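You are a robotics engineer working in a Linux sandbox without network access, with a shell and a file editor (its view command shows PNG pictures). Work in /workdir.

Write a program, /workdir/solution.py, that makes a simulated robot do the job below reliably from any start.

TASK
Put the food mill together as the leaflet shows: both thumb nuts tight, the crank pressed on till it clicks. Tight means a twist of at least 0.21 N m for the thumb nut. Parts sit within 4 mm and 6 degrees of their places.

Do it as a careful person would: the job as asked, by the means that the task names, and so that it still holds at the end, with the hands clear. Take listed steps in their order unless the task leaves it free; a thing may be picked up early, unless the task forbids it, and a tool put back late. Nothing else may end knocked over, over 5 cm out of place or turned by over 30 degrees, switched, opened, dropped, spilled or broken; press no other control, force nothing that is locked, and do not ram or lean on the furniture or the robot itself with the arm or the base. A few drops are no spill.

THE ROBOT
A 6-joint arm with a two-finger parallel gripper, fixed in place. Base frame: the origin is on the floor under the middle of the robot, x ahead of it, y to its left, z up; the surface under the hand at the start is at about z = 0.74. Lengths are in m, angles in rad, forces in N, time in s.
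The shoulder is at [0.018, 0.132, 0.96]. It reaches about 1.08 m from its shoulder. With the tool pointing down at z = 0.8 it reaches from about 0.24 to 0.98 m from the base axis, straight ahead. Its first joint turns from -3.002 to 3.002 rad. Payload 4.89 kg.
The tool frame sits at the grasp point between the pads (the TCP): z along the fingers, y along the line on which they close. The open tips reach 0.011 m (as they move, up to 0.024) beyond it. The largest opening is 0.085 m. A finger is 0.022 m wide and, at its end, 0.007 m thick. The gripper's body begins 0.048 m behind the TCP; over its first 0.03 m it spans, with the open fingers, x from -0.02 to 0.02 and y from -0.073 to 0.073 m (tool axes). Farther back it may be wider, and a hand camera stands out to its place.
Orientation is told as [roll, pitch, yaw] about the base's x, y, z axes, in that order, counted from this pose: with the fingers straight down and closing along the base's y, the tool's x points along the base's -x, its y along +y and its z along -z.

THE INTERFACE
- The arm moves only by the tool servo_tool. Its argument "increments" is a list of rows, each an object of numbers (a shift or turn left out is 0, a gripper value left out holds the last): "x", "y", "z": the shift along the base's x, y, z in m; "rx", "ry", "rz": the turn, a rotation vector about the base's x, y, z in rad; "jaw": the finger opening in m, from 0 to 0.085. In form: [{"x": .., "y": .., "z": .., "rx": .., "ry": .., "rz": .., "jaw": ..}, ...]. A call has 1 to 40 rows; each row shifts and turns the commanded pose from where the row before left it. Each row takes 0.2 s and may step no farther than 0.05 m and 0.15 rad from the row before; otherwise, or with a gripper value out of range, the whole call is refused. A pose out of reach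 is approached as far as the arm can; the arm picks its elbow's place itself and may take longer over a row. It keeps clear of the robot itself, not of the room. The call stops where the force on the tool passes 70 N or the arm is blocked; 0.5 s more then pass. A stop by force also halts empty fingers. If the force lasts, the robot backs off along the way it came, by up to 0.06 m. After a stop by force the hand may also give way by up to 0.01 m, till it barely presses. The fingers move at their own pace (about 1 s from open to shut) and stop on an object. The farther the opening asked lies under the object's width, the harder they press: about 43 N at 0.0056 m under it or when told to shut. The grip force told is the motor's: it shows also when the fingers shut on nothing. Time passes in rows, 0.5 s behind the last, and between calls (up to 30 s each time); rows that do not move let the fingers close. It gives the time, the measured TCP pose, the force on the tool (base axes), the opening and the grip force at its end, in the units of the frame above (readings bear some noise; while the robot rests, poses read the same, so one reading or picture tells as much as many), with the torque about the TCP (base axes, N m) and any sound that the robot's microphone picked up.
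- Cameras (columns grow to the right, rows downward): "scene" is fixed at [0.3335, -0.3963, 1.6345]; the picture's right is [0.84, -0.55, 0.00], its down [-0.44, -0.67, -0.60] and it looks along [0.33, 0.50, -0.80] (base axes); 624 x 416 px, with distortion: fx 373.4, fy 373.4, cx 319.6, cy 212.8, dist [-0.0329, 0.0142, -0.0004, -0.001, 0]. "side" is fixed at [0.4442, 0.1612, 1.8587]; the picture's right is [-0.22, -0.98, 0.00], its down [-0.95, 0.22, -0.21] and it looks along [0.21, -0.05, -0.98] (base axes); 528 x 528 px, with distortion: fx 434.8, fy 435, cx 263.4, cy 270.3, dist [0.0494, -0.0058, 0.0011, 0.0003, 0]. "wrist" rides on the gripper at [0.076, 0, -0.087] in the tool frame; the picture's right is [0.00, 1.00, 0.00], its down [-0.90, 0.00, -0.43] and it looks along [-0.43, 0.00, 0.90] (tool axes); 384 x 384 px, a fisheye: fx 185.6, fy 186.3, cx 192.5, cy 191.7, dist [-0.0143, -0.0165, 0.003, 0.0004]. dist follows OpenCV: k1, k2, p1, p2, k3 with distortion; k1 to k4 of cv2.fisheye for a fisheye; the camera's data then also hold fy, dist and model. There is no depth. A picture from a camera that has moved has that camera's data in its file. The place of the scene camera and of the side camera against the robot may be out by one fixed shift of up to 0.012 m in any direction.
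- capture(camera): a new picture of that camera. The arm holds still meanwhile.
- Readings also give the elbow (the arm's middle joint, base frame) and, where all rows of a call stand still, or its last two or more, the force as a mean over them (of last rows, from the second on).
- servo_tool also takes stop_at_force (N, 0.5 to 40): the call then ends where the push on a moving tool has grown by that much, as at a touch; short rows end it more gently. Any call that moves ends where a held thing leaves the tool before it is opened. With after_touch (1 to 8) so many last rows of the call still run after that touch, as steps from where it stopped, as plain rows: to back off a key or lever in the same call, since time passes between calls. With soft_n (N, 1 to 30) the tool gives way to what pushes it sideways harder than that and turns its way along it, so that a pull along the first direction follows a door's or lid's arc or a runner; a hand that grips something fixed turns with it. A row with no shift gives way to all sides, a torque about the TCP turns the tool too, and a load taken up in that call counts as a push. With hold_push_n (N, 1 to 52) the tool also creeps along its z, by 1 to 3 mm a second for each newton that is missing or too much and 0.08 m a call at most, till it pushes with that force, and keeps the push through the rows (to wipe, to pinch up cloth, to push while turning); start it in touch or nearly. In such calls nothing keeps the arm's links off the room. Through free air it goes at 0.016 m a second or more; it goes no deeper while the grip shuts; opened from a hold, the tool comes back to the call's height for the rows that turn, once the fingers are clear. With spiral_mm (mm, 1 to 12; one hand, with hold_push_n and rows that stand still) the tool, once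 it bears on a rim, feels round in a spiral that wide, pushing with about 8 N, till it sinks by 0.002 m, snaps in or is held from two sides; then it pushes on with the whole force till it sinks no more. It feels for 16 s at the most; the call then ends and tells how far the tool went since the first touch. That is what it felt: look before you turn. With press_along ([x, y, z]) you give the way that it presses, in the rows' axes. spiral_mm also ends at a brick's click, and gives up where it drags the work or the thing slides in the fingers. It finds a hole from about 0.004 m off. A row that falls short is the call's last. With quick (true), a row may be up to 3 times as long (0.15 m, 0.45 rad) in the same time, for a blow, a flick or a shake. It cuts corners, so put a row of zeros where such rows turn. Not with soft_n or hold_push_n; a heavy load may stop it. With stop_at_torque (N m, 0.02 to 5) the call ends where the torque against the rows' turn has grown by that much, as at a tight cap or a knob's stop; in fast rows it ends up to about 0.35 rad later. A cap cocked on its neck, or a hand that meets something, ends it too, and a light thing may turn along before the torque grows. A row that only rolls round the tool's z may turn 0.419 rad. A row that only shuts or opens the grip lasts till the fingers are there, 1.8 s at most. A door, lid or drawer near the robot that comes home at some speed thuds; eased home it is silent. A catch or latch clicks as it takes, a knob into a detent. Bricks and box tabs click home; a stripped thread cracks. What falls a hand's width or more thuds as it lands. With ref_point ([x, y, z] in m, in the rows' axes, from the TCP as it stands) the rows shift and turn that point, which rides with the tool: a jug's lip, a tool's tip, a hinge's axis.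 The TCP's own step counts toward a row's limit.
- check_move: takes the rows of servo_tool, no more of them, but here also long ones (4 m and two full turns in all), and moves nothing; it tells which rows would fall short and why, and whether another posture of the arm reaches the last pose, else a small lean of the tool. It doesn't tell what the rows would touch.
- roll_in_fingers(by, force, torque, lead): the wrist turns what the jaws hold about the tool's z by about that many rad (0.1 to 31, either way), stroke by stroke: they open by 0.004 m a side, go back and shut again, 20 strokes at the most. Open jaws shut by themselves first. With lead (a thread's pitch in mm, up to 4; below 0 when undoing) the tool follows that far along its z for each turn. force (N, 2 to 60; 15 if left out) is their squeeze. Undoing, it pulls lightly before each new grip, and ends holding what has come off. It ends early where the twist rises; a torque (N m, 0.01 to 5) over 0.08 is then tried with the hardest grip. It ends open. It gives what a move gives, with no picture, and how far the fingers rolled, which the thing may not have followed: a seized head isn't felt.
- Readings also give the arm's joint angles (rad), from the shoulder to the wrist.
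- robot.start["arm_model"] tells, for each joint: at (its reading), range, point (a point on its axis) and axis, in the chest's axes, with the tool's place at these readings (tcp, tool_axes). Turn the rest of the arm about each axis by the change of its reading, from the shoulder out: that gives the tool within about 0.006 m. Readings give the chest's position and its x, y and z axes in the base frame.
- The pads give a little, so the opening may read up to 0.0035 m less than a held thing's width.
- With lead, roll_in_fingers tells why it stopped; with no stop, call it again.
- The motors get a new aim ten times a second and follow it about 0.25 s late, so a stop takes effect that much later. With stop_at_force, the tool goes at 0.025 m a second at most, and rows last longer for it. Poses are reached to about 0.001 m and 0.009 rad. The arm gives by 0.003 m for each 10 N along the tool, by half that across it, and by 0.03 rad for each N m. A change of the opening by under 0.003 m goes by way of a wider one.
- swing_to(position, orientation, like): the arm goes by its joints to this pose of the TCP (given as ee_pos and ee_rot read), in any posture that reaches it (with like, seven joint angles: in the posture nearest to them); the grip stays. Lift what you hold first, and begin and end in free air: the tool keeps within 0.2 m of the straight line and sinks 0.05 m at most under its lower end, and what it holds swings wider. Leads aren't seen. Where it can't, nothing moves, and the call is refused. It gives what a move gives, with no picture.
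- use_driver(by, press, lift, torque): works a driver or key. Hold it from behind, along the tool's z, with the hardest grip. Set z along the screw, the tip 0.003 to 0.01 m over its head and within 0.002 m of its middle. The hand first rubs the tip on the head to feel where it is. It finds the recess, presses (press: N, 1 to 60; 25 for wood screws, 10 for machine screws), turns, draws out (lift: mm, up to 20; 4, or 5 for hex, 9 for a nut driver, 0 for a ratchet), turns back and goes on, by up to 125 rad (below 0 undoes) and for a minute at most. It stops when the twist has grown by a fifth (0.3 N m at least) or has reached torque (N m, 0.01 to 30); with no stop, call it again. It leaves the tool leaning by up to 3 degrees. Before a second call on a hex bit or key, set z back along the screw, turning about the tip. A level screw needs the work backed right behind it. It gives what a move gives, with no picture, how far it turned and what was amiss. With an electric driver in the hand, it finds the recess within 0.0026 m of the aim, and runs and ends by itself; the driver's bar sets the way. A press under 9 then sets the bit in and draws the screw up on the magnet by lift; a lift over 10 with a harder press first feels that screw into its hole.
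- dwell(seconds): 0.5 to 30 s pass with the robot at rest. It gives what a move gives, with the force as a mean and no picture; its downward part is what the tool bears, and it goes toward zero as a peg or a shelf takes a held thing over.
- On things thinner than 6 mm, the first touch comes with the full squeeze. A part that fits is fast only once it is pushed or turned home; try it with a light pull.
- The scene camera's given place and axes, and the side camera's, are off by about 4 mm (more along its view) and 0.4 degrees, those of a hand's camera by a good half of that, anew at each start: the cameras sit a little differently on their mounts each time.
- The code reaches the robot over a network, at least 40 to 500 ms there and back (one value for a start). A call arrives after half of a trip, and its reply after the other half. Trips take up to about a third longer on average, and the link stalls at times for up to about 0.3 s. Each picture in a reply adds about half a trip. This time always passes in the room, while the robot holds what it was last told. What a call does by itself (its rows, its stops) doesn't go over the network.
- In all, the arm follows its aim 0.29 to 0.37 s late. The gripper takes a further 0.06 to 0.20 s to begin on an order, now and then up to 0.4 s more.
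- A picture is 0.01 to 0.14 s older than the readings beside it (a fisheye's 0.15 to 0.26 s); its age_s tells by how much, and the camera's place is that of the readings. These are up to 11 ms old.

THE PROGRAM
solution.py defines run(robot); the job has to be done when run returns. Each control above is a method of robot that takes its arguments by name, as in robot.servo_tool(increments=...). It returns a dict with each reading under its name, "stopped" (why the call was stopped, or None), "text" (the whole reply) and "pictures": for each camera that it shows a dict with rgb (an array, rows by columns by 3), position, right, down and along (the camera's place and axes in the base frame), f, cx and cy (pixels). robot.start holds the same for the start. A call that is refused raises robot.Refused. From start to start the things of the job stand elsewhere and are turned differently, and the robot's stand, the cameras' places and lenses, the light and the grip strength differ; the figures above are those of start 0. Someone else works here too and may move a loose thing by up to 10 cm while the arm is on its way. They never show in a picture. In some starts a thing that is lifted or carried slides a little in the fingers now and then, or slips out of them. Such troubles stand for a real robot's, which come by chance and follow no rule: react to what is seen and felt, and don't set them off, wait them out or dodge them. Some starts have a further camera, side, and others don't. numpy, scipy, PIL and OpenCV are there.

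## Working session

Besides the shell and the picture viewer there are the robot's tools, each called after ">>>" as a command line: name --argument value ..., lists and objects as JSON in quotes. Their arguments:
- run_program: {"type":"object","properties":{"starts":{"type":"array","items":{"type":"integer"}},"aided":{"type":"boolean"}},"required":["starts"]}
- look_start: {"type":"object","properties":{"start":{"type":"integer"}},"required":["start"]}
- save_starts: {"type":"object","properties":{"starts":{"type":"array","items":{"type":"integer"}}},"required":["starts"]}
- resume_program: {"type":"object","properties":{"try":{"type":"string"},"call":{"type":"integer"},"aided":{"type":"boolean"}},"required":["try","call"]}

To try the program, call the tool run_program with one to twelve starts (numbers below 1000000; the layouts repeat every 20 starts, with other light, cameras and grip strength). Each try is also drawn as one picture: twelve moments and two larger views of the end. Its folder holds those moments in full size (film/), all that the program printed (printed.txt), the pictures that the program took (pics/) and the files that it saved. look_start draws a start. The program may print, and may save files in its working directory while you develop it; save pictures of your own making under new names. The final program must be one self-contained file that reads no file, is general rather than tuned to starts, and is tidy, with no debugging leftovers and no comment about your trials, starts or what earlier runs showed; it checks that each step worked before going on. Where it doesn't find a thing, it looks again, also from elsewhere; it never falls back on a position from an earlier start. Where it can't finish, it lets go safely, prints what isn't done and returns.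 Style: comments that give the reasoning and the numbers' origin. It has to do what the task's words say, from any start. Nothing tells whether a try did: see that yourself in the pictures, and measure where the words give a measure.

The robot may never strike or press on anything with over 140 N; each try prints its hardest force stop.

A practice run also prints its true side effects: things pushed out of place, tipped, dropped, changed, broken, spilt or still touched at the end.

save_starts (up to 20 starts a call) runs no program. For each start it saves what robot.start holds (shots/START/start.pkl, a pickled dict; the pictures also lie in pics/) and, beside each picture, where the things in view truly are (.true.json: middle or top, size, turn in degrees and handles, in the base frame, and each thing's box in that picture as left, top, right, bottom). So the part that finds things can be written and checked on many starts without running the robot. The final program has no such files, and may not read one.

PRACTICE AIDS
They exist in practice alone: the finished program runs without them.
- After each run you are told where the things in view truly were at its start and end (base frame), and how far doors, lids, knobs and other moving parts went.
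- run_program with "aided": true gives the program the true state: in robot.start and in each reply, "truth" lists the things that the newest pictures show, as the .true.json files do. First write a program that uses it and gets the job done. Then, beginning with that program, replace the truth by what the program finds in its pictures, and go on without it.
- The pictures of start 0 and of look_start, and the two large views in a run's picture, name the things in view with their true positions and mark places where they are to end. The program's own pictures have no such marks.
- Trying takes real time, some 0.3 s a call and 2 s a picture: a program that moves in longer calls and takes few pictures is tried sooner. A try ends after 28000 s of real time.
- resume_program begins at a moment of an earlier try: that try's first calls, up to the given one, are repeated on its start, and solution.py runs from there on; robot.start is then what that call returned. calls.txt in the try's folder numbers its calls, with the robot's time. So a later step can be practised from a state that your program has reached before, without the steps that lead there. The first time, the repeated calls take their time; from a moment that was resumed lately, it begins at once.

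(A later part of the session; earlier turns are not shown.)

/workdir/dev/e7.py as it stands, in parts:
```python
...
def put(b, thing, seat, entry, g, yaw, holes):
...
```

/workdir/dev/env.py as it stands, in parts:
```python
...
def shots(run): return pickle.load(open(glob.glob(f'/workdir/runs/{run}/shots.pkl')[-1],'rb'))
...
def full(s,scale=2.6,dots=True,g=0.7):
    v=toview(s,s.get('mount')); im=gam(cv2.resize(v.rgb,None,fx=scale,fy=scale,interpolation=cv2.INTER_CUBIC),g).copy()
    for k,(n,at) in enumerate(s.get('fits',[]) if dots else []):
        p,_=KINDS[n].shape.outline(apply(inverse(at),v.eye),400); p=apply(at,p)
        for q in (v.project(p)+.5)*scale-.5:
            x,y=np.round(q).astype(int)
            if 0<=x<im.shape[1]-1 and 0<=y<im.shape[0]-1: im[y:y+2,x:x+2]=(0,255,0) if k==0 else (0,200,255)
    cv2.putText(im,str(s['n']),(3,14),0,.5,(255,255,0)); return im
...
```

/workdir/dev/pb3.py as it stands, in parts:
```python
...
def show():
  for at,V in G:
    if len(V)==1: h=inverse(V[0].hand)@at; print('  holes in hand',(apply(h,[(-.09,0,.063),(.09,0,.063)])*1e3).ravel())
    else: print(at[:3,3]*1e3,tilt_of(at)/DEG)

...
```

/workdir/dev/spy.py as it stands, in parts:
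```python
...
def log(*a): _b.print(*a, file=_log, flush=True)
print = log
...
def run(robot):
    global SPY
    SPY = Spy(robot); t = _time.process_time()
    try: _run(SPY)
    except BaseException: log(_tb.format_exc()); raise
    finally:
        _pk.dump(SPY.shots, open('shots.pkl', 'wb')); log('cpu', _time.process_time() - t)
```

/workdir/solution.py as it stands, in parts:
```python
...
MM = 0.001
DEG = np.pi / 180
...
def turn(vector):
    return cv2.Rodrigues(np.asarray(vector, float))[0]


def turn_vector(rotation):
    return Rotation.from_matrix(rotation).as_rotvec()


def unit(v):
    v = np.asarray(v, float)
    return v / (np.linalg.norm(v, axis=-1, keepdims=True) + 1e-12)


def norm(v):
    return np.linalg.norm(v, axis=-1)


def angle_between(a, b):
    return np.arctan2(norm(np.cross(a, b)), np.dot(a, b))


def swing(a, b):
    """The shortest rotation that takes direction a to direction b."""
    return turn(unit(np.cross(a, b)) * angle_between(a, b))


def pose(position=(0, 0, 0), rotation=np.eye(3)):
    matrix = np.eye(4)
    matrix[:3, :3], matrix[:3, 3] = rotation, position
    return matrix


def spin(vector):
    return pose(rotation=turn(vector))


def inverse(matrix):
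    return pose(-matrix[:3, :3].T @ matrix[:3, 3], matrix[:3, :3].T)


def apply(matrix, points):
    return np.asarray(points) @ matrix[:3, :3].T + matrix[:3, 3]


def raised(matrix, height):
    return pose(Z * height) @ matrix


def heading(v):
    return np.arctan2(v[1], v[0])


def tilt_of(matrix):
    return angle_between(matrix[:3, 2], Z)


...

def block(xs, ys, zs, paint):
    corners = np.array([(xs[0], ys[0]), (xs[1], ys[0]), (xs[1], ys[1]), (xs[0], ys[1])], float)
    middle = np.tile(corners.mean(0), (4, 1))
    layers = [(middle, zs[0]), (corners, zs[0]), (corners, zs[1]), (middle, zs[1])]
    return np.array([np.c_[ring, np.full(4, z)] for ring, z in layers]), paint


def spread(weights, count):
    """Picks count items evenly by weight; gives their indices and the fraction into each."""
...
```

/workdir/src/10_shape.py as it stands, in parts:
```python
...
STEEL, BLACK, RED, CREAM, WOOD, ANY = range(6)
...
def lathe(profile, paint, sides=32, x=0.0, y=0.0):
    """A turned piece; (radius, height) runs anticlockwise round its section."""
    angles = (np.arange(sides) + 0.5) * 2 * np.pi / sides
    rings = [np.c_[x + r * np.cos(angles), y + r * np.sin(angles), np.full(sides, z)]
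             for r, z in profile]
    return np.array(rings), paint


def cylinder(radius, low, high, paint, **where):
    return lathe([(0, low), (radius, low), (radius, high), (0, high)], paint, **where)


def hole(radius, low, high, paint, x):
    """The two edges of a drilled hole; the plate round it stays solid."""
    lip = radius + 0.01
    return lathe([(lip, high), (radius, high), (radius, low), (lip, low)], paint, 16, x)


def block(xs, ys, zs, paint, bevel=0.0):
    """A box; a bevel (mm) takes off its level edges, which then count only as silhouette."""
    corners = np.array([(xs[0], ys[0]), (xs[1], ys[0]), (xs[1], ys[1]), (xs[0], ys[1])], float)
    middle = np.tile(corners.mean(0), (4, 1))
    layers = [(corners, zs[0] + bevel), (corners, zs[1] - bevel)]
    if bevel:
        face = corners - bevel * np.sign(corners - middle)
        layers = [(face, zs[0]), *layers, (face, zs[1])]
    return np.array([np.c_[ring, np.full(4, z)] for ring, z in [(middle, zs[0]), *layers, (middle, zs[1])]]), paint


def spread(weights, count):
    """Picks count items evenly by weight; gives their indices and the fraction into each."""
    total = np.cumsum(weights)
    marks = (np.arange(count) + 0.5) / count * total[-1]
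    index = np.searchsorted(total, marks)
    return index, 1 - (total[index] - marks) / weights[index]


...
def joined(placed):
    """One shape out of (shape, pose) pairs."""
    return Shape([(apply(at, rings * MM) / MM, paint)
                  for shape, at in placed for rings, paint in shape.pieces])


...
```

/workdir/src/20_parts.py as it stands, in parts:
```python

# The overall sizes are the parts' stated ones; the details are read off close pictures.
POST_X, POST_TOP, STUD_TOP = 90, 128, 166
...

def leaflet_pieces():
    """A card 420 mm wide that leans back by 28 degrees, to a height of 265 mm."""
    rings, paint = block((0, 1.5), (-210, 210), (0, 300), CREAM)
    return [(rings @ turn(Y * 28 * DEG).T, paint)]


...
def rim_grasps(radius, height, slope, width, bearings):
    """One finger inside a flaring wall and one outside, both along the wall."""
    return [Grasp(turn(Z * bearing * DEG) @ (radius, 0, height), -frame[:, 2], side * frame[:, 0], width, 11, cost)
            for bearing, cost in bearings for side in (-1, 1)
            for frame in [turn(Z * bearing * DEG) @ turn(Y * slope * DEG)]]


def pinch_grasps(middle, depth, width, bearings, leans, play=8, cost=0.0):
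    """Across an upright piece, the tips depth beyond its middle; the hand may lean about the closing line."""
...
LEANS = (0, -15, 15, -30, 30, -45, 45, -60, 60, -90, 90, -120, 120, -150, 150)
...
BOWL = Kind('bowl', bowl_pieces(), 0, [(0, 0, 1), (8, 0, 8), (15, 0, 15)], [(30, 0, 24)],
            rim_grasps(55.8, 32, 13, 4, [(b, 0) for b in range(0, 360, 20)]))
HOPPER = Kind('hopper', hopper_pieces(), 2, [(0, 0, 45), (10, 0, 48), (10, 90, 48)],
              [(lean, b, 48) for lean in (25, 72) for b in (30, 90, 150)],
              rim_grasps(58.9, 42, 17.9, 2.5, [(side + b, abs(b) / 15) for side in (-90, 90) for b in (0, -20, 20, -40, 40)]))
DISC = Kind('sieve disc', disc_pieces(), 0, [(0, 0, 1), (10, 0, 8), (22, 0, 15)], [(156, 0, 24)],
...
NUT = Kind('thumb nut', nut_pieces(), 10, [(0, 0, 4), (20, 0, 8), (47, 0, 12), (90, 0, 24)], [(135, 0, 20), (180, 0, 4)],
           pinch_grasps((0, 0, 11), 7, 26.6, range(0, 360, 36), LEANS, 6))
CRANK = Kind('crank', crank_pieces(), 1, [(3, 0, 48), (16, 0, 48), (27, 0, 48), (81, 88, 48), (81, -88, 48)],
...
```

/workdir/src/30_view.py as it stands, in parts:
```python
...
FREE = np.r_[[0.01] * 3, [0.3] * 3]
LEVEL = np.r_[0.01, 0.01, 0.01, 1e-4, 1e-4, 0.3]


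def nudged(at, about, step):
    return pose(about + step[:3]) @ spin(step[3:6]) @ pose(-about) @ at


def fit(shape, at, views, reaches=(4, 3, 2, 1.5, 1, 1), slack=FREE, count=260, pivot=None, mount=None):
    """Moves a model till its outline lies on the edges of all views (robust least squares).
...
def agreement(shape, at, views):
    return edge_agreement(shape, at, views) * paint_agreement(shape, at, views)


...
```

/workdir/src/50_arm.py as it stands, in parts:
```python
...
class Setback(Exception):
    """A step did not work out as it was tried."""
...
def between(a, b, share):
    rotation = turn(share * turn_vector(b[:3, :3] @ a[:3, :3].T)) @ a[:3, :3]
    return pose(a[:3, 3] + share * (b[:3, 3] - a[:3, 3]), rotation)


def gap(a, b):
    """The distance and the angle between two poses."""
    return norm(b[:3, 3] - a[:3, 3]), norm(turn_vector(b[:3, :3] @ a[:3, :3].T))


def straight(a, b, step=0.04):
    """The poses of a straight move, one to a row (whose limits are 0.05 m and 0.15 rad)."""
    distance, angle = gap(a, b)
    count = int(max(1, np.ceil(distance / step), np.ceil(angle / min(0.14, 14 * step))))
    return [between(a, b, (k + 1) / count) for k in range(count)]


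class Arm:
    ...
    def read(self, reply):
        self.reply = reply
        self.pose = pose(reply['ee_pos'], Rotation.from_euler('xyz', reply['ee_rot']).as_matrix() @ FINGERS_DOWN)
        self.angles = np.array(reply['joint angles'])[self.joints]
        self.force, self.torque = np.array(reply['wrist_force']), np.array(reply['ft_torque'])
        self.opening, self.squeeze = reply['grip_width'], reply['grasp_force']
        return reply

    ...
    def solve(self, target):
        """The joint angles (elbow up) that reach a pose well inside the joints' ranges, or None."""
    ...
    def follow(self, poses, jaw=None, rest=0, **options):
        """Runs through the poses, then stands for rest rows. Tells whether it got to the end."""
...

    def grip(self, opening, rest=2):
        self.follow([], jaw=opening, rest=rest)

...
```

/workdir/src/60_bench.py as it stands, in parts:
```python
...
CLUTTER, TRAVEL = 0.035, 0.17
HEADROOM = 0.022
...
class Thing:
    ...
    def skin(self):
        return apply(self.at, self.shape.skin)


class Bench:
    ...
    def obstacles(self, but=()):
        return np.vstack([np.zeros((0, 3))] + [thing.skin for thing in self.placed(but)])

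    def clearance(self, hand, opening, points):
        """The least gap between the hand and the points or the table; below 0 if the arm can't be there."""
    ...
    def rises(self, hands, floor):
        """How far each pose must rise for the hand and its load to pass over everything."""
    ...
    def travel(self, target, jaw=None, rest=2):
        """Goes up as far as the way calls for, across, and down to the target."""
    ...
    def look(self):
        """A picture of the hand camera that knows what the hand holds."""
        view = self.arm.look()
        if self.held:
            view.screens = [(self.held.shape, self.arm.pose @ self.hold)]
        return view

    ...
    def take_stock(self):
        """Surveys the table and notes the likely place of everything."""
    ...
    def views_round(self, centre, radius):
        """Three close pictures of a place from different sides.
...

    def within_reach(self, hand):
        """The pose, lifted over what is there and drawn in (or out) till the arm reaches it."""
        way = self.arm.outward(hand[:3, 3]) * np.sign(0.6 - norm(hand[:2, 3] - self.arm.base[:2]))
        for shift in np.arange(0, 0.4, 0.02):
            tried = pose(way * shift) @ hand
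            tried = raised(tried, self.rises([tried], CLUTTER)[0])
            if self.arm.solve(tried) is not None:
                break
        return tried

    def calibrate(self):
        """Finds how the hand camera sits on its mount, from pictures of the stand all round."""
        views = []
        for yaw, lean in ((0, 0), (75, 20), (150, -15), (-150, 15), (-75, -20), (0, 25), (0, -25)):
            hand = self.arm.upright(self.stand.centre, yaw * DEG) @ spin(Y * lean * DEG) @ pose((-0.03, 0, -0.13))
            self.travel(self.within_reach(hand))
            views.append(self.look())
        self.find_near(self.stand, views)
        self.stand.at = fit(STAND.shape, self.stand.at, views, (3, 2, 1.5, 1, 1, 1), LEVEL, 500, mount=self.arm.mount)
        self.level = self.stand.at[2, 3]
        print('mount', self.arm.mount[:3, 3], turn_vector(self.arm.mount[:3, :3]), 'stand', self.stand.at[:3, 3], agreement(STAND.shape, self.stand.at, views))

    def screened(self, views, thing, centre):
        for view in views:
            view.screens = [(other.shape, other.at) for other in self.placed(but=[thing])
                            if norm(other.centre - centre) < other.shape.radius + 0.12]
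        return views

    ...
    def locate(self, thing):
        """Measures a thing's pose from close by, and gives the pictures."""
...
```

```bash
cd /workdir/src; python3 - <<'E'
s=open('10_shape.py').read()
a=s.index('def block('); e=s.index('def spread')
s=s[:a]+'''def block(xs, ys, zs, paint):
    corners = np.array([(xs[0], ys[0]), (xs[1], ys[0]), (xs[1], ys[1]), (xs[0], ys[1])], float)
    middle = np.tile(corners.mean(0), (4, 1))
    layers = [(middle, zs[0]), (corners, zs[0]), (corners, zs[1]), (middle, zs[1])]
    return np.array([np.c_[ring, np.full(4, z)] for ring, z in layers]), paint


'''+s[e:]
open('10_shape.py','w').write(s)

s=open('20_parts.py').read()
a=s.index('# The overall sizes'); e=s.index('def leaflet_pieces')
s=s[:a]+'''# The sizes are measured on close pictures of the parts. Rounded edges are drawn
# sharp, half a millimetre inside, which is where they show. Each origin is the
# middle of the part's underside.
POST_X, STUD_TOP, RING_TOP, BOSS_TOP, SHAFT_TOP, EAR_HEIGHT = 90, 166, 17.5, 18, 99, 61


def stand_pieces():
    pieces = [block((-114.5, 114.5), (-74.6, 74.6), (2, 13), RED),
              lathe([(42.4, 14), (42.4, RING_TOP), (38.5, RING_TOP), (38.5, 14), (38.49, 14)], RED, 48)]
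    for x in (-POST_X, POST_X):
        pieces += [lathe([(13.6, 13), (8.9, 26), (8.9, 130), (0, 130)], RED, 24, x),
                   lathe([(3.9, 130), (3.9, 164.5), (2.4, STUD_TOP), (0, STUD_TOP)], STEEL, 16, x)]
    return pieces


def bowl_pieces():
    return [lathe([(0, 0), (34.1, 0), (36.5, 7.5), (43.3, 12), (50.6, 17.7), (55.3, 24.2), (58.3, 36),
                   (60.5, 47), (62.4, 50.4), (58.4, 51.7), (56.5, 46), (54.6, 36), (52, 25),
                   (41, 14), (30, 8), (0, 8)], CREAM, 40)]


def hopper_pieces():
    pieces = [lathe([(40.1, 3), (40.1, 0), (49.7, 0), (49.7, 11.3), (66.6, 64.8), (66.4, 65.4), (65.8, 65.8),
                     (65.1, 65.8), (64.3, 65.4), (63.9, 64.8), (47.5, 11.3), (47.5, 3.9), (40.1, 3.9), (40.1, 3)],
                    ANY, 48)]
    for side in (-1, 1):
        pieces += [block(sorted((side * 66, side * 104.5)), (-13.6, 13.6), (EAR_HEIGHT, 65.2), STEEL),
                   hole(5.2, EAR_HEIGHT, 65.2, STEEL, side * POST_X)]
    return pieces


def disc_pieces():
    return [cylinder(44.5, 0, 2.8, STEEL, sides=48),
            lathe([(10.01, 2.8), (10, 2.8), (10, BOSS_TOP), (4.5, BOSS_TOP), (4.5, 2.8)], BLACK, 24)]


def rotor_pieces():
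    pieces = [lathe([(0, 0), (4, 0), (4, 13), (11.8, 13), (11.8, 26), (5, 26), (5, 97.2),
                     (3.4, SHAFT_TOP), (0, SHAFT_TOP)], STEEL, 24)]
    for start in (0, 180):
        # A blade climbs 22.8 mm over 150 degrees; its end rings shrink to a point to close it.
        shares = np.r_[0, np.linspace(0, 1, 6), 1]
        rings = np.array([[turn(Z * (start + 150 * s) * DEG) @ (r, 0, 0.8 + 22.8 * s + h)
                           for r, h in ((12, 0), (12, 1.5), (41.1, 1.5), (41.1, 0))] for s in shares])
        rings[0], rings[-1] = rings[0].mean(0), rings[-1].mean(0)
        pieces.append((rings, STEEL))
    return pieces


def bar_pieces():
    return [block((-104.6, 104.6), (-13.6, 13.6), (0.5, 9.7), RED), hole(6.1, 0.5, 9.7, RED, 0),
            hole(5, 0.5, 9.7, RED, -POST_X), hole(5, 0.5, 9.7, RED, POST_X)]


def nut_pieces():
    return [lathe([(4.7, 5), (14.1, 5), (14.1, 17), (4.7, 17), (4.7, 5)], BLACK, 10),
            lathe([(4.7, 5), (4.7, 0), (9.5, 0), (9.5, 5)], BLACK, 10)]


def crank_pieces():
    return [lathe([(5.5, 15), (5.5, 0), (10.9, 0), (10.9, 22.8), (0, 22.8)], STEEL, 24),
            block((8, 65.4), (-6.3, 6.3), (17, 20.9), STEEL),
            lathe([(7.2, 20.9), (11.9, 45), (10.7, 51.5), (8.7, 55.4), (0, 55.8)], WOOD, 24, 58)]


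'''+s[e:]
s=s.replace("""              rim_grasps(58.9, 42, 17.9, 2.5, [(side + b, abs(b) / 15) for side in (-90, 90) for b in (0, -20, 20, -40, 40)]))""",
"""              # With an ear right under the camera, both ears' holes can be seen.
              [grasp for grasp in rim_grasps(58.3, 42, 17.5, 3.7, [ear + b for ear in (0, 180) for b in (-45, -35, 35, 45)])
               if grasp.hand[0, 0] * grasp.tips[0] > 0])""")
s=s.replace("rim_grasps(55.8, 32, 13, 4, [(b, 0) for b in range(0, 360, 20)])","rim_grasps(55.5, 32, 12, 5.5, range(0, 360, 20))")
s=s.replace("""width, 11, cost)
            for bearing, cost in bearings for side""","""width, 11)
            for bearing in bearings for side""")
s=s.replace("pinch_grasps((0, 0, 11), 7, 26.6, range(0, 360, 36), LEANS, 6))","pinch_grasps((0, 0, 11), 5, 26.6, range(0, 360, 36), LEANS, 6))")
open('20_parts.py','w').write(s)

s=open('30_view.py').read()
s=s.replace("""LEVEL = np.r_[0.01, 0.01, 0.01, 1e-4, 1e-4, 0.3]
""","""LEVEL = np.r_[0.01, 0.01, 0.01, 1e-5, 1e-5, 0.3]
SLIDING = np.r_[0.01, 0.01, 1e-5, 1e-5, 1e-5, 0.3]
# Between the pads a part can slide along the tool's x and z, and pivot about its y.
PINCHED = np.r_[1.5 * MM, 0.3 * MM, 1 * MM, 0.02, 0.1, 0.03]
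""")
open('30_view.py','w').write(s)

s=open('50_arm.py').read()
s=s.replace("self.force, self.torque = np.array(reply['wrist_force']), np.array(reply['ft_torque'])","self.force, self.torque = np.array(reply.get('mean force', reply['wrist_force'])), np.array(reply['ft_torque'])")
s=s.replace("""    def grip(self""","""    def settle(self, target, points):
        \"\"\"Goes to a pose so that the points (tool frame) are within 0.35 mm of their places, seen from above.

        The joints stick within a millimetre, so what is missing is added to the aim.
        \"\"\"
        self.move(target, 0.01)
        for _ in range(3):
            if norm((apply(target, points) - apply(self.pose, points))[:, :2]).max() < 0.35 * MM:
                break
            self.move(between(self.pose, target, 0.8) @ inverse(self.pose) @ self.aim)

    def grip(self""")
open('50_arm.py','w').write(s)

s=open('60_bench.py').read()
s=s.replace("def within_reach(self, hand):","def within_reach(self, hand, floor=CLUTTER):").replace("self.rises([tried], CLUTTER)","self.rises([tried], floor)")
s=s.replace("""            self.travel(self.within_reach(hand))
""","""            self.travel(self.within_reach(hand, TRAVEL))
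""")
open('60_bench.py','w').write(s)
E
cat > 70_hands.py <<'E'

# ---------------------------------------------------------------- handling

class Seat:
    """Where a part belongs on the stand (mm), and the (hole, thing, peg) pairs that must meet on the way.

    A hole is a point of the part and a peg a point of the other thing; play is the room between them.
    """

    def __init__(self, place, play, gates, yaws=range(0, 360, 20)):
        self.places = [pose(np.multiply(place, MM), turn(Z * yaw * DEG)) for yaw in yaws]
        self.play = play * MM
        self.gates = [(np.multiply(hole, MM), thing, np.multiply(peg, MM)) for hole, thing, peg in gates]


class Hands(Bench):
    """Picks parts up and sets them down."""

    def effort(self, hands, opening, points):
        """A cost for passing through these poses: tight gaps, a lean and a wound-up wrist count against them."""
        room = 1.0
        for hand in hands:
            room = min(room, self.clearance(hand, opening, points))
            if room < 1 * MM:
                return np.inf
        return 0.015 / (room + 0.002) + angle_between(hands[0][:3, 2], -Z) + 0.3 * abs(self.arm.solve(hands[0])[5])

    def grasps_for(self, thing):
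        """The (cost, grasp) pairs that can be reached where the thing lies, the best first."""
        points, options = self.obstacles(), []
        for grasp in thing.kind.grasps:
            hand = thing.at @ grasp.hand
            if angle_between(hand[:3, 2], -Z) < 65 * DEG:
                way = [hand @ pose(Z * -back) for back in (0, 0.03, HOVER)]
                options.append((grasp.cost + self.effort(way, grasp.opening, points), grasp))
        return sorted((option for option in options if option[0] < np.inf), key=lambda option: option[0])

    def best_pair(self, thing, options, places):
        """The grasp and the index of the place that suit each other best, or None."""
        points, best = self.obstacles(but=[thing]), (np.inf, None)
        for cost, grasp in options:
            for k, place in enumerate(places):
                hand = place @ grasp.hand
                if cost + angle_between(hand[:3, 2], -Z) < best[0] and angle_between(hand[:3, 2], -Z) < 65 * DEG:
                    total = cost + self.effort([raised(hand, up) for up in (0, 0.04, 0.1)], grasp.opening, points)
                    best = min(best, (total, (grasp, k)), key=lambda option: option[0])
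        return best[1]

    def pick(self, thing, grasp, views):
        arm = self.arm
        self.travel(thing.at @ grasp.hand @ pose(Z * -HOVER), jaw=grasp.opening)
        for _ in range(2):
            views = views + self.screened([self.look()], thing, thing.centre)
            at = fit(thing.shape, thing.at, views, (2, 1.5, 1, 1))
            print('  hover', at[:3, 3], round(tilt_of(at) / DEG, 1), round(agreement(thing.shape, at, views[-1:]), 2)); mark(thing, at, self)
            if agreement(thing.shape, at, views[-1:]) < 0.3:
                raise Setback(f'the {thing.name} is no longer there')
            thing.at = at
            if gap(arm.pose, at @ grasp.hand)[0] > 1.5 * MM and not arm.move(at @ grasp.hand, rest=2, stop_at_force=4):
                raise Setback(f'the fingers met something at the {thing.name}')
        arm.grip(grasp.width - 8 * MM)
        self.held, self.grasp, self.hold = thing, grasp, inverse(arm.pose) @ thing.at
        self.hold[1, 3] -= apply(self.hold, grasp.tips)[1]
        self.check_grip()
        arm.move(raised(arm.aim, 0.035), 0.01, rest=2)
        self.regard()

    def check_grip(self):
        if abs(self.arm.opening - self.grasp.width) > min(4 * MM, 0.65 * self.grasp.width):
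            raise Setback(f'the {self.held.name} is not in the fingers as it should be')

    def regard(self):
        """Measures how the part sits in the fingers, and gives the picture."""
        self.check_grip()
        view, shape, hand = self.look(), self.held.shape, self.arm.pose
        count = int(np.clip(shape.radius / 0.2 / MM, 90, 600))
        at = fit(shape, hand @ self.hold, [view], (4, 3, 2, 2, 1.5, 1.5, 1, 1, 1), PINCHED, count, hand @ pose(Z * 0.015))
        new = inverse(hand) @ at
        print('  hold', (1e3 * (apply(new, self.grasp.tips) - apply(self.hold, self.grasp.tips))).round(1), (turn_vector(new[:3, :3] @ self.hold[:3, :3].T) / DEG).round(1), 'agree %.2f' % agreement(shape, at, [view])); mark(self.held, at, self)
        self.hold = new
        view.screens = [(shape, at)]
        return view

    def sight_mill(self, views):
        """Corrects the place of the stand and of all that is on it. Tells how far that was off."""
        shape = joined([(thing.shape, inverse(self.stand.at) @ thing.at) for thing in self.mill])
        at = fit(shape, self.stand.at, views, (3, 2, 1.5, 1, 1), SLIDING, 900)
        move, distance = at @ inverse(self.stand.at), gap(at, self.stand.at)[0]
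        print('  mill', (1e3 * (at[:3, 3] - self.stand.at[:3, 3])).round(1), round(heading(move[:3, 0]) / DEG, 2), 'agree %.2f' % agreement(shape, at, views))
        for thing in self.mill:
            thing.at = move @ thing.at; mark(thing, thing.at, self)
        return distance

    def pairs(self, seat, place):
        """The holes (part frame) and the pegs under them (in the frame of the seated part)."""
        back = inverse(self.stand.at @ place)
        pegs = np.array([apply(back @ thing.at, peg) for _, thing, peg in seat.gates])
        holes = np.array([hole for hole, _, _ in seat.gates])
        return holes[abs(holes[:, 0] - pegs[:, :1]).argmin(1)], pegs

    def bring(self, seat, place):
        """Carries the part over its place, and down to 9 mm over the first peg."""
        holes, pegs = self.pairs(seat, place)
        low = (pegs - holes)[:, 2].max() + 9 * MM
        top = max(thing.skin[:, 2].max() for thing in self.mill) + HEADROOM
        high = max(low + 0.02, top - (self.stand.at @ place)[2, 3])
        self.travel(raised(self.stand.at @ place, high) @ inverse(self.hold))
        self.sight_mill([self.regard()])
        if not self.arm.move(raised(self.stand.at @ place, low) @ inverse(self.hold), rest=3, stop_at_force=4):
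            raise Setback(f'the {self.held.name} met something over its place')
        self.sight_mill([self.regard()])

    def thread(self, seat, place, depth=5 * MM):
        """Feels the holes over their pegs, with light touches from above.

        Many guesses are kept of what the pictures got wrong (x, y, yaw). Each touch
        rules some out, and the next try suits the most that are left. A part with
        two outer holes is held 2 degrees aslant, so that they go on one by one.
        \"\"\"
        """
        arm, frame = self.arm, self.stand.at @ place
        holes, pegs = self.pairs(seat, place)
        middle = holes.mean(0)
        slant = pose(middle) @ spin(Y * 2 * DEG * np.sign(self.hold[0, 0]) * (len(holes) > 1)) @ pose(-middle)
        heights = (pegs - apply(slant, holes))[:, 2]
        order = np.argsort(-heights)
        holes, pegs, heights = holes[order], pegs[order], heights[order]

        guesses = np.random.default_rng(0).standard_t(5, (2000, 3)) * (0.7 * MM, 0.7 * MM, 0.4 * DEG * (len(holes) > 1))
        guesses[0] = 0
        errors = guesses[:, None, :2] + guesses[:, None, 2:] * np.cross(Z, holes)[:, :2]
        suits = np.float32(norm(errors[:400, None] - errors).max(-1) < 0.75 * seat.play)
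        odds, guess = np.ones(len(guesses)), guesses[0]
        free_force, free_torque = arm.force, arm.torque
        gate, height = 0, heights[0] + 3 * MM
        for _ in range(30):
            shift = (pegs[gate] - holes[gate])[:2] - guess[:2]
            hand = frame @ pose((*shift, 0), turn(-Z * guess[2])) @ slant @ inverse(self.hold)
            arm.settle(raised(hand, height), apply(self.hold, holes))
            way = straight(arm.aim, raised(arm.aim, heights[-1] - depth - height), 0.7 * MM)
            through = arm.follow(way, stop_at_force=1.5, after_touch=1)
            self.check_grip()
            reached = inverse(frame) @ arm.pose @ self.hold
            # The torque about the part's middle tells which end bears.
            lever = arm.pose[:3, 3] - apply(arm.pose @ self.hold, middle)
            tipping = (arm.torque - free_torque + np.cross(lever, arm.force - free_force)) @ frame[:3, 1]
            print('  peck', (1e3 * (apply(reached, holes) - pegs)).round(1).tolist(), through, 'tip %.2f' % tipping, (arm.force - free_force).round(1), (arm.torque - free_torque).round(2))
            if through and abs(tipping) < 0.12 or (apply(reached, holes) - pegs)[:, 2].max() < 2 * MM - depth and abs(tipping) < 0.08:
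                return
            gate = abs(holes[:, 0] + tipping / 1.5).argmin()
            inside = norm((apply(reached, holes) - pegs)[:, :2] + errors) < seat.play
            odds *= np.where(inside[:, :gate].all(1) & ~inside[:, gate], 1, 0.15)
            guess = guesses[(suits @ odds).argmax()]
            height = (reached @ inverse(slant))[2, 3] + 3 * MM
        raise Setback(f'the {self.held.name} did not go on')

    def lower(self, place):
        """Lowers the part till it bears. Tells how far it then is over the place."""
        arm = self.arm
        middle = apply(arm.pose @ self.hold, self.held.shape.centre)
        arm.move(nudged(arm.aim, middle, np.r_[0, 0, 0, turn_vector(swing((arm.pose @ self.hold)[:3, 2], place[:3, 2]))]), 0.001, rest=2)
        free = arm.force
        for _ in range(5):
            over = (arm.pose @ self.hold)[2, 3] - place[2, 3]
            arm.move(raised(arm.aim, -over - 5 * MM), 1.2 * MM, stop_at_force=3)
            arm.follow([], rest=2)
            over = (arm.pose @ self.hold)[2, 3] - place[2, 3]
            print('  down', (1e3 * (inverse(place) @ arm.pose @ self.hold)[:3, 3]).round(1), arm.force - free, arm.torque)
            if over < 3 * MM:
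                break
            arm.move(pose((unit((arm.force - free) * (1, 1, 0)) * 0.6 + Z) * MM) @ arm.aim)
        return over

    def let_go(self):
        thing, self.held = self.held, None
        thing.at = self.arm.pose @ self.hold
        self.arm.grip(self.grasp.opening)
        self.arm.move(self.arm.aim @ pose(Z * -0.045), 0.015)


HOVER = 0.055
E
sed -i '/^        \\"\\"\\"$/d' 70_hands.py
cat >> ../dev/spy.py <<'E'
def mark(thing, at, b):
    SPY.shots[-1].setdefault('fits', []).append((thing.name, at)); SPY.shots[-1]['mount'] = b.arm.mount.copy()
def dump(b):
    T = [b.leaflet, b.stand] + b.parts
    _pk.dump(dict(mount=b.arm.mount, level=b.level, things=[t.at for t in T], mill=[T.index(t) for t in b.mill], aim=b.arm.aim, start=getattr(SPY, 'first', SPY.start),
                  held=b.held and (T.index(b.held), b.hold, b.held.kind.grasps.index(b.grasp))), open(f'state{SPY.n}.pkl', 'wb')); log('STATE', SPY.n)
def load(cls, robot, path):
    d = _pk.load(open(path, 'rb')); now = robot.start; robot.first = robot.start = d['start']; b = cls(robot); b.arm.read(now); b.arm.aim = d['aim']
    T = [b.leaflet, b.stand] + b.parts; b.arm.mount = d['mount']; b.level = d['level']; b.mill = [T[k] for k in d['mill']]; robot.n = int(path.split('state')[-1][:-4])
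    for t, at in zip(T, d['things']): t.at = at
    if d['held']: b.held = T[d['held'][0]]; b.hold = d['held'][1]; b.grasp = b.held.kind.grasps[d['held'][2]]
    return b
E
cat > ../dev/e8.py <<'E'

def seats(b):
    stand = b.stand; bowl, hopper, disc, rotor, bar, n1, n2, crank = b.parts
    studs = [(x, 0, STUD_TOP) for x in (-POST_X, POST_X)]
    return [Seat((0, 0, 14), 3, [((0, 0, 0), stand, (0, 0, 19))]),
            Seat((0, 0, 69), 1, [((s[0], 0, EAR_HEIGHT), stand, s) for s in studs], (0, 180)),
            Seat((0, 0, 73), 2.5, [((0, 0, 0), stand, (0, 0, 80))]),
            Seat((0, 0, 77.5), 0.6, [((0, 0, 0), disc, (0, 0, BOSS_TOP))]),
            Seat((0, 0, 134), 1, [((0, 0, 0), rotor, (0, 0, SHAFT_TOP))] + [((s[0], 0, 0), stand, s) for s in studs], (0, 180))] + [
            Seat((s[0], 0, 144), 0.7, [((0, 0, 0), stand, s)]) for s in studs] + [
            Seat((0, 0, 161), 0.6, [((0, 0, 0), rotor, (0, 0, SHAFT_TOP))], (0, 180))]

def fetch(b, thing, seat):
    for _ in range(3):
        try:
            views = b.locate(thing)
            grasp, k = b.best_pair(thing, [o for o in b.grasps_for(thing) if o[1].cost < (10 if thing.kind is not NUT else .1)], [b.stand.at @ p for p in seat.places])
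            b.pick(thing, grasp, views)
            return seat.places[k]
        except Setback as e:
            print('SETBACK', e); b.held = None
            b.arm.grip(grasp.opening); b.arm.move(b.arm.aim @ pose(Z * -0.05))

def run(robot):
    b = Hands(robot); arm = b.arm
    b.take_stock(); b.calibrate(); dump(b)
    for thing, seat in zip(b.parts[:5], seats(b)):
        robot.tag = thing.name
        place = fetch(b, thing, seat)
        b.bring(seat, place); dump(b)
        b.thread(seat, place)
        over = b.lower(b.stand.at @ place)
        b.let_go()
        views = b.views_round(thing.centre, thing.shape.radius)
        b.mill.append(thing); b.sight_mill(views)
        thing.at = fit(thing.shape, thing.at, b.screened(views, thing, thing.centre)); rel = inverse(b.stand.at) @ thing.at
        print('PLACED', thing.name, (1e3 * rel[:3, 3]).round(1), round(tilt_of(rel) / DEG, 1), 'agree %.2f' % agreement(thing.shape, thing.at, views)); dump(b)
        if over > 0.006: return
E
cd ../dev; cat ../src/*.py e8.py spy.py > ../solution.py; python3 -m py_compile ../solution.py
```

```text
(no output)
```

>>> run_program --starts '[1,2,7,9]' --aided true

```text
start 1: the program crashed; ended at 96 s after 35 calls; force stops 0; side effects: none; picture: runs/011_start1/film.png
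truly, at the start (base frame, m): mill stand middle [0.705, -0.005, 0.823], turned -90.0 degrees; pulp bowl middle [0.588, 0.315, 0.776], turned 74.0 degrees; mill hopper middle [0.795, 0.245, 0.782], turned 103.0 degrees; sieve disc middle [0.609, -0.223, 0.759], turned -12.0 degrees; mill rotor middle [0.745, -0.235, 0.804], turned 180.0 degrees; bridge bar middle [0.85, -0.31, 0.769], turned -90.0 degrees; thumb nut middle [0.751, -0.153, 0.748], turned -51.0 degrees; thumb nut middle [0.586, -0.324, 0.758], turned 115.0 degrees; mill crank middle [0.857, -0.08, 0.762], turned -105.0 degrees; mill parts board middle [0.725, -0.31, 0.754], turned -90.0 degrees
truly, at the end (base frame, m): mill stand middle [0.705, -0.005, 0.823], turned -90.0 degrees; pulp bowl middle [0.588, 0.315, 0.776], turned 74.0 degrees; mill hopper middle [0.795, 0.245, 0.782], turned 103.0 degrees; sieve disc middle [0.609, -0.223, 0.759], turned -12.0 degrees; mill rotor middle [0.745, -0.235, 0.804], turned 180.0 degrees; bridge bar middle [0.85, -0.31, 0.769], turned -90.0 degrees; thumb nut middle [0.751, -0.153, 0.748], turned -51.0 degrees; thumb nut middle [0.586, -0.324, 0.758], turned 115.0 degrees; mill crank middle [0.857, -0.08, 0.762], turned -105.0 degrees; food mill leaflet middle [1.02, -0.005, 0.873], turned -90.0 degrees; mill parts board middle [0.725, -0.31, 0.754], turned -90.0 degrees; bowl board middle [0.735, 0.303, 0.745], turned -88.0 degrees
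Traceback (most recent call last):
  File "solution.py", line 1291, in run
    try: _run(SPY)
         ~~~~^^^^^
  File "solution.py", line 1248, in run
    b.take_stock(); b.calibrate(); dump(b)
                                   ~~~~^^^
  File "solution.py", line 1299, in dump
    _pk.dump(dict(mount=b.arm.mount, level=b.level, things=[t.at for t in T], mill=[T.index(t) for t in b.mill], aim=b.arm.aim, start=getattr(SPY, 'first', SPY.start),
    ~~~~~~~~^^^^^^^^^^^^^^^^^^^^^^^^^^^^^^^^^^^^^^^^^^^^^^^^^^^^^^^^^^^^^^^^^^^^^^^^^^^^^^^^^^^^^^^^^^^^^^^^^^^^^^^^^^^^^^^^^^^^^^^^^^^^^^^^^^^^^^^^^^^^^^^^^^^^^^^^^^^
AttributeError: Can't get local object 'Spy.__getattr__.<locals>.call'

start 2: the program crashed; ended at 29 s after 19 calls; force stops 1, the hardest at 73 N; side effects: none; picture: runs/011_start2/film.png
truly, at the start (base frame, m): mill stand middle [0.565, -0.102, 0.823], turned 46.0 degrees; pulp bowl middle [0.598, 0.226, 0.776], turned 38.0 degrees; mill hopper middle [0.811, 0.232, 0.782], turned 4.0 degrees; sieve disc middle [0.538, -0.306, 0.756], turned -93.0 degrees; mill rotor middle [0.839, -0.155, 0.789], turned 114.0 degrees; bridge bar middle [0.85, -0.41, 0.769], turned -90.0 degrees; thumb nut middle [0.744, -0.214, 0.748], turned 141.0 degrees; thumb nut middle [0.674, -0.301, 0.758], turned -92.0 degrees; mill crank middle [0.55, -0.442, 0.767], turned 165.0 degrees; bowl board middle [0.695, 0.195, 0.745], turned -92.0 degrees; blue t-shirt middle [0.704, 0.46, 0.772], its own corners (two of the hem, then the upper outer ends) [[0.7, 0.539, 0.741], [0.708, 0.467, 0.741], [0.606, 0.411, 0.741], [0.781, 0.515, 0.741]], the middle of its top edge [0.682, 0.376, 0.745], 20% lying open
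truly, at the end (base frame, m): mill stand middle [0.565, -0.102, 0.823], turned 46.0 degrees; pulp bowl middle [0.598, 0.226, 0.776], turned 38.0 degrees; mill hopper middle [0.811, 0.232, 0.782], turned 4.0 degrees; sieve disc middle [0.538, -0.306, 0.756], turned -93.0 degrees; mill rotor middle [0.839, -0.155, 0.789], turned 114.0 degrees; bridge bar middle [0.85, -0.41, 0.769], turned -90.0 degrees; thumb nut middle [0.744, -0.214, 0.748], turned 141.0 degrees; thumb nut middle [0.674, -0.301, 0.758], turned -92.0 degrees; mill crank middle [0.55, -0.442, 0.767], turned 165.0 degrees; blue t-shirt middle [0.704, 0.46, 0.772], its own corners (two of the hem, then the upper outer ends) [[0.7, 0.539, 0.741], [0.708, 0.467, 0.741], [0.606, 0.411, 0.741], [0.781, 0.515, 0.741]], the middle of its top edge [0.682, 0.376, 0.745], 20% lying open; bowl board middle [0.695, 0.195, 0.745], turned -92.0 degrees
Traceback (most recent call last):
  File "solution.py", line 1291, in run
    try: _run(SPY)
         ~~~~^^^^^
  File "solution.py", line 1248, in run
    b.take_stock(); b.calibrate(); dump(b)
    ~~~~~~~~~~~~^^
  File "solution.py", line 954, in take_stock
    views = self.views = self.survey()
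                         ~~~~~~~~~~~^^
  File "solution.py", line 930, in survey
    self.travel(self.arm.upright(place), jaw=OPEN)
    ~~~~~~~~~~~^^^^^^^^^^^^^^^^^^^^^^^^^^^^^^^^^^^
  File "solution.py", line 915, in travel
    raise Setback('the arm stopped on its way')
<run_path>.Setback: the arm stopped on its way

start 7: the program crashed; ended at 91 s after 35 calls; force stops 0; side effects: none; picture: runs/011_start7/film.png
truly, at the start (base frame, m): mill stand middle [0.676, 0.151, 0.823], turned 11.0 degrees; pulp bowl middle [0.448, 0.382, 0.774], turned -106.0 degrees; mill hopper middle [0.717, 0.497, 0.782], turned 5.0 degrees; sieve disc middle [0.431, -0.008, 0.755], turned 174.0 degrees; mill rotor middle [0.561, -0.144, 0.799], turned 40.0 degrees; bridge bar middle [0.75, -0.16, 0.769], turned -90.0 degrees; thumb nut middle [0.581, -0.257, 0.758], turned 90.0 degrees; thumb nut middle [0.487, -0.315, 0.748], turned -29.0 degrees; mill crank middle [0.872, -0.132, 0.77], turned -161.0 degrees; bowl board middle [0.624, 0.451, 0.745], turned -90.0 degrees
truly, at the end (base frame, m): mill stand middle [0.676, 0.151, 0.823], turned 11.0 degrees; pulp bowl middle [0.448, 0.382, 0.774], turned -106.0 degrees; mill hopper middle [0.717, 0.497, 0.782], turned 5.0 degrees; sieve disc middle [0.431, -0.008, 0.755], turned 174.0 degrees; mill rotor middle [0.561, -0.144, 0.799], turned 40.0 degrees; bridge bar middle [0.75, -0.16, 0.769], turned -90.0 degrees; thumb nut middle [0.581, -0.257, 0.758], turned 90.0 degrees; thumb nut middle [0.487, -0.315, 0.748], turned -29.0 degrees; mill crank middle [0.872, -0.132, 0.77], turned -161.0 degrees; food mill leaflet middle [0.92, 0.145, 0.873], turned -90.0 degrees; mill parts board middle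 [0.625, -0.16, 0.754], turned -90.0 degrees; bowl board middle [0.624, 0.451, 0.745], turned -90.0 degrees
Traceback (most recent call last):
  File "solution.py", line 1291, in run
    try: _run(SPY)
         ~~~~^^^^^
  File "solution.py", line 1248, in run
    b.take_stock(); b.calibrate(); dump(b)
                                   ~~~~^^^
  File "solution.py", line 1299, in dump
    _pk.dump(dict(mount=b.arm.mount, level=b.level, things=[t.at for t in T], mill=[T.index(t) for t in b.mill], aim=b.arm.aim, start=getattr(SPY, 'first', SPY.start),
    ~~~~~~~~^^^^^^^^^^^^^^^^^^^^^^^^^^^^^^^^^^^^^^^^^^^^^^^^^^^^^^^^^^^^^^^^^^^^^^^^^^^^^^^^^^^^^^^^^^^^^^^^^^^^^^^^^^^^^^^^^^^^^^^^^^^^^^^^^^^^^^^^^^^^^^^^^^^^^^^^^^^
AttributeError: Can't get local object 'Spy.__getattr__.<locals>.call'

start 9: the program crashed; ended at 100 s after 35 calls; force stops 0; side effects: none; picture: runs/011_start9/film.png
truly, at the start (base frame, m): mill stand middle [0.632, 0.141, 0.823], turned 94.0 degrees; pulp bowl middle [0.522, 0.42, 0.773], turned 157.0 degrees; mill hopper middle [0.752, 0.483, 0.782], turned -135.0 degrees; sieve disc middle [0.596, -0.101, 0.759], turned 74.0 degrees; mill rotor middle [0.57, -0.228, 0.799], turned 92.0 degrees; bridge bar middle [0.85, -0.16, 0.769], turned -90.0 degrees; thumb nut middle [0.716, -0.025, 0.758], turned 158.0 degrees; thumb nut middle [0.782, -0.064, 0.758], turned 146.0 degrees; mill crank middle [0.813, 0.155, 0.762], turned 58.0 degrees; mill parts board middle [0.725, -0.16, 0.754], turned -90.0 degrees; checked tea towel middle [0.68, -0.428, 0.766], its own corners [[0.692, -0.36, 0.741], [0.585, -0.394, 0.741], [0.62, -0.488, 0.741], [0.705, -0.38, 0.778]], 21% lying open; long white dish middle [0.945,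 -0.23, 0.748], turned -90.0 degrees
truly, at the end (base frame, m): mill stand middle [0.632, 0.141, 0.823], turned 94.0 degrees; pulp bowl middle [0.522, 0.42, 0.773], turned 157.0 degrees; mill hopper middle [0.752, 0.483, 0.782], turned -135.0 degrees; sieve disc middle [0.596, -0.101, 0.759], turned 74.0 degrees; mill rotor middle [0.57, -0.228, 0.799], turned 92.0 degrees; bridge bar middle [0.85, -0.16, 0.769], turned -90.0 degrees; thumb nut middle [0.716, -0.025, 0.758], turned 158.0 degrees; thumb nut middle [0.782, -0.064, 0.758], turned 146.0 degrees; mill crank middle [0.813, 0.155, 0.762], turned 58.0 degrees; mill parts board middle [0.725, -0.16, 0.754], turned -90.0 degrees; bowl board middle [0.701, 0.455, 0.745], turned -86.0 degrees; food mill leaflet middle [1.02, 0.145, 0.873], turned -90.0 degrees
Traceback (most recent call last):
  File "solution.py", line 1291, in run
    try: _run(SPY)
         ~~~~^^^^^
  File "solution.py", line 1248, in run
    b.take_stock(); b.calibrate(); dump(b)
                                   ~~~~^^^
  File "solution.py", line 1299, in dump
    _pk.dump(dict(mount=b.arm.mount, level=b.level, things=[t.at for t in T], mill=[T.index(t) for t in b.mill], aim=b.arm.aim, start=getattr(SPY, 'first', SPY.start),
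    ~~~~~~~~^^^^^^^^^^^^^^^^^^^^^^^^^^^^^^^^^^^^^^^^^^^^^^^^^^^^^^^^^^^^^^^^^^^^^^^^^^^^^^^^^^^^^^^^^^^^^^^^^^^^^^^^^^^^^^^^^^^^^^^^^^^^^^^^^^^^^^^^^^^^^^^^^^^^^^^^^^^
AttributeError: Can't get local object 'Spy.__getattr__.<locals>.call'
```

```bash
cd /workdir/runs/; grep -v '^#' 011_start1/log.txt | sed -n '12,200p' | cut -c1-170
```

```text
  near stand [(0.52, [0.707, -0.0057, 0.7378], 0), (0.52, [0.7069, -0.0058, 0.7381], 0)]
mount [ 0.0001 -0.0019 -0.0026] [-0.0013  0.0016  0.0007] stand [ 0.7051 -0.0053  0.7385] 0.6990002014512472
Traceback (most recent call last):
  File "solution.py", line 1291, in run
    try: _run(SPY)
         ~~~~^^^^^
  File "solution.py", line 1248, in run
    b.take_stock(); b.calibrate(); dump(b)
                                   ~~~~^^^
  File "solution.py", line 1299, in dump
    _pk.dump(dict(mount=b.arm.mount, level=b.level, things=[t.at for t in T], mill=[T.index(t) for t in b.mill], aim=b.arm.aim, start=getattr(SPY, 'first', SPY.start),
    ~~~~~~~~^^^^^^^^^^^^^^^^^^^^^^^^^^^^^^^^^^^^^^^^^^^^^^^^^^^^^^^^^^^^^^^^^^^^^^^^^^^^^^^^^^^^^^^^^^^^^^^^^^^^^^^^^^^^^^^^^^^^^^^^^^^^^^^^^^^^^^^^^^^^^^^^^^^^^^^^^^^
AttributeError: Can't get local object 'Spy.__getattr__.<locals>.call'

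cpu 55.952335391
```

```bash
cd /workdir/runs/; grep servo 011_start2/log.txt | tail -4 | cut -c1-400; cd ../dev; sed -i "s/start=getattr(SPY, 'first', SPY.start)/start=SPY.start/; s/robot.first = robot.start = /robot.start = /; s/log(_tb.format_exc()); raise/log(_tb.format_exc()); _b.print('EXC', _tb.format_exc().splitlines()[-1])/" spy.py; python3 -c "
from env import *
im=cv2.imread('../runs/011_start2/film.png')[600:,:,::-1]; put('a',im)"
```

```text
#13 servo {'n': 10, 'd': [151.0, 256.5, 0.0], 'jaw': 0.085} 20.3 [0.794, -0.2604, 1.0021] F [0.3, -0.1, -0.2] [0.45, 0.28, -0.24] T [0.02, -0.01, 0.01] w 0.0852 0.0 
#15 servo {'n': 10, 'd': [44.0, 294.4, 0.0], 'jaw': 0.085} 23.2 [0.838, 0.0355, 0.9987] F [1.0, 0.0, -0.1] [0.2, 0.68, 0.52] T [-0.05, -0.01, -0.01] w 0.0852 0.1 
#17 servo {'n': 10, 'd': [-69.6, 289.4, 0.0], 'jaw': 0.085} 26.2 [0.7719, 0.324, 0.9992] F [-0.1, -0.6, -0.6] [0.13, 0.69, -0.04] T [0.0, -0.03, 0.02] w 0.0852 0.0 
#19 servo {'n': 10, 'd': [-172.9, 242.3, 0.0], 'jaw': 0.085} 29.4 [0.6092, 0.547, 1.0028] F [-1.1, -4.1, 0.2] [29.05, -53.62, 2.93] T [0.36, -0.11, -0.01] w 0.0759 1.4 stops so far: 1, the hardest at 73 N | stopped in row 10: the force on the tool passed its limit at 73 N (the readings are from after the stop); the commanded pose is now the measured one
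```

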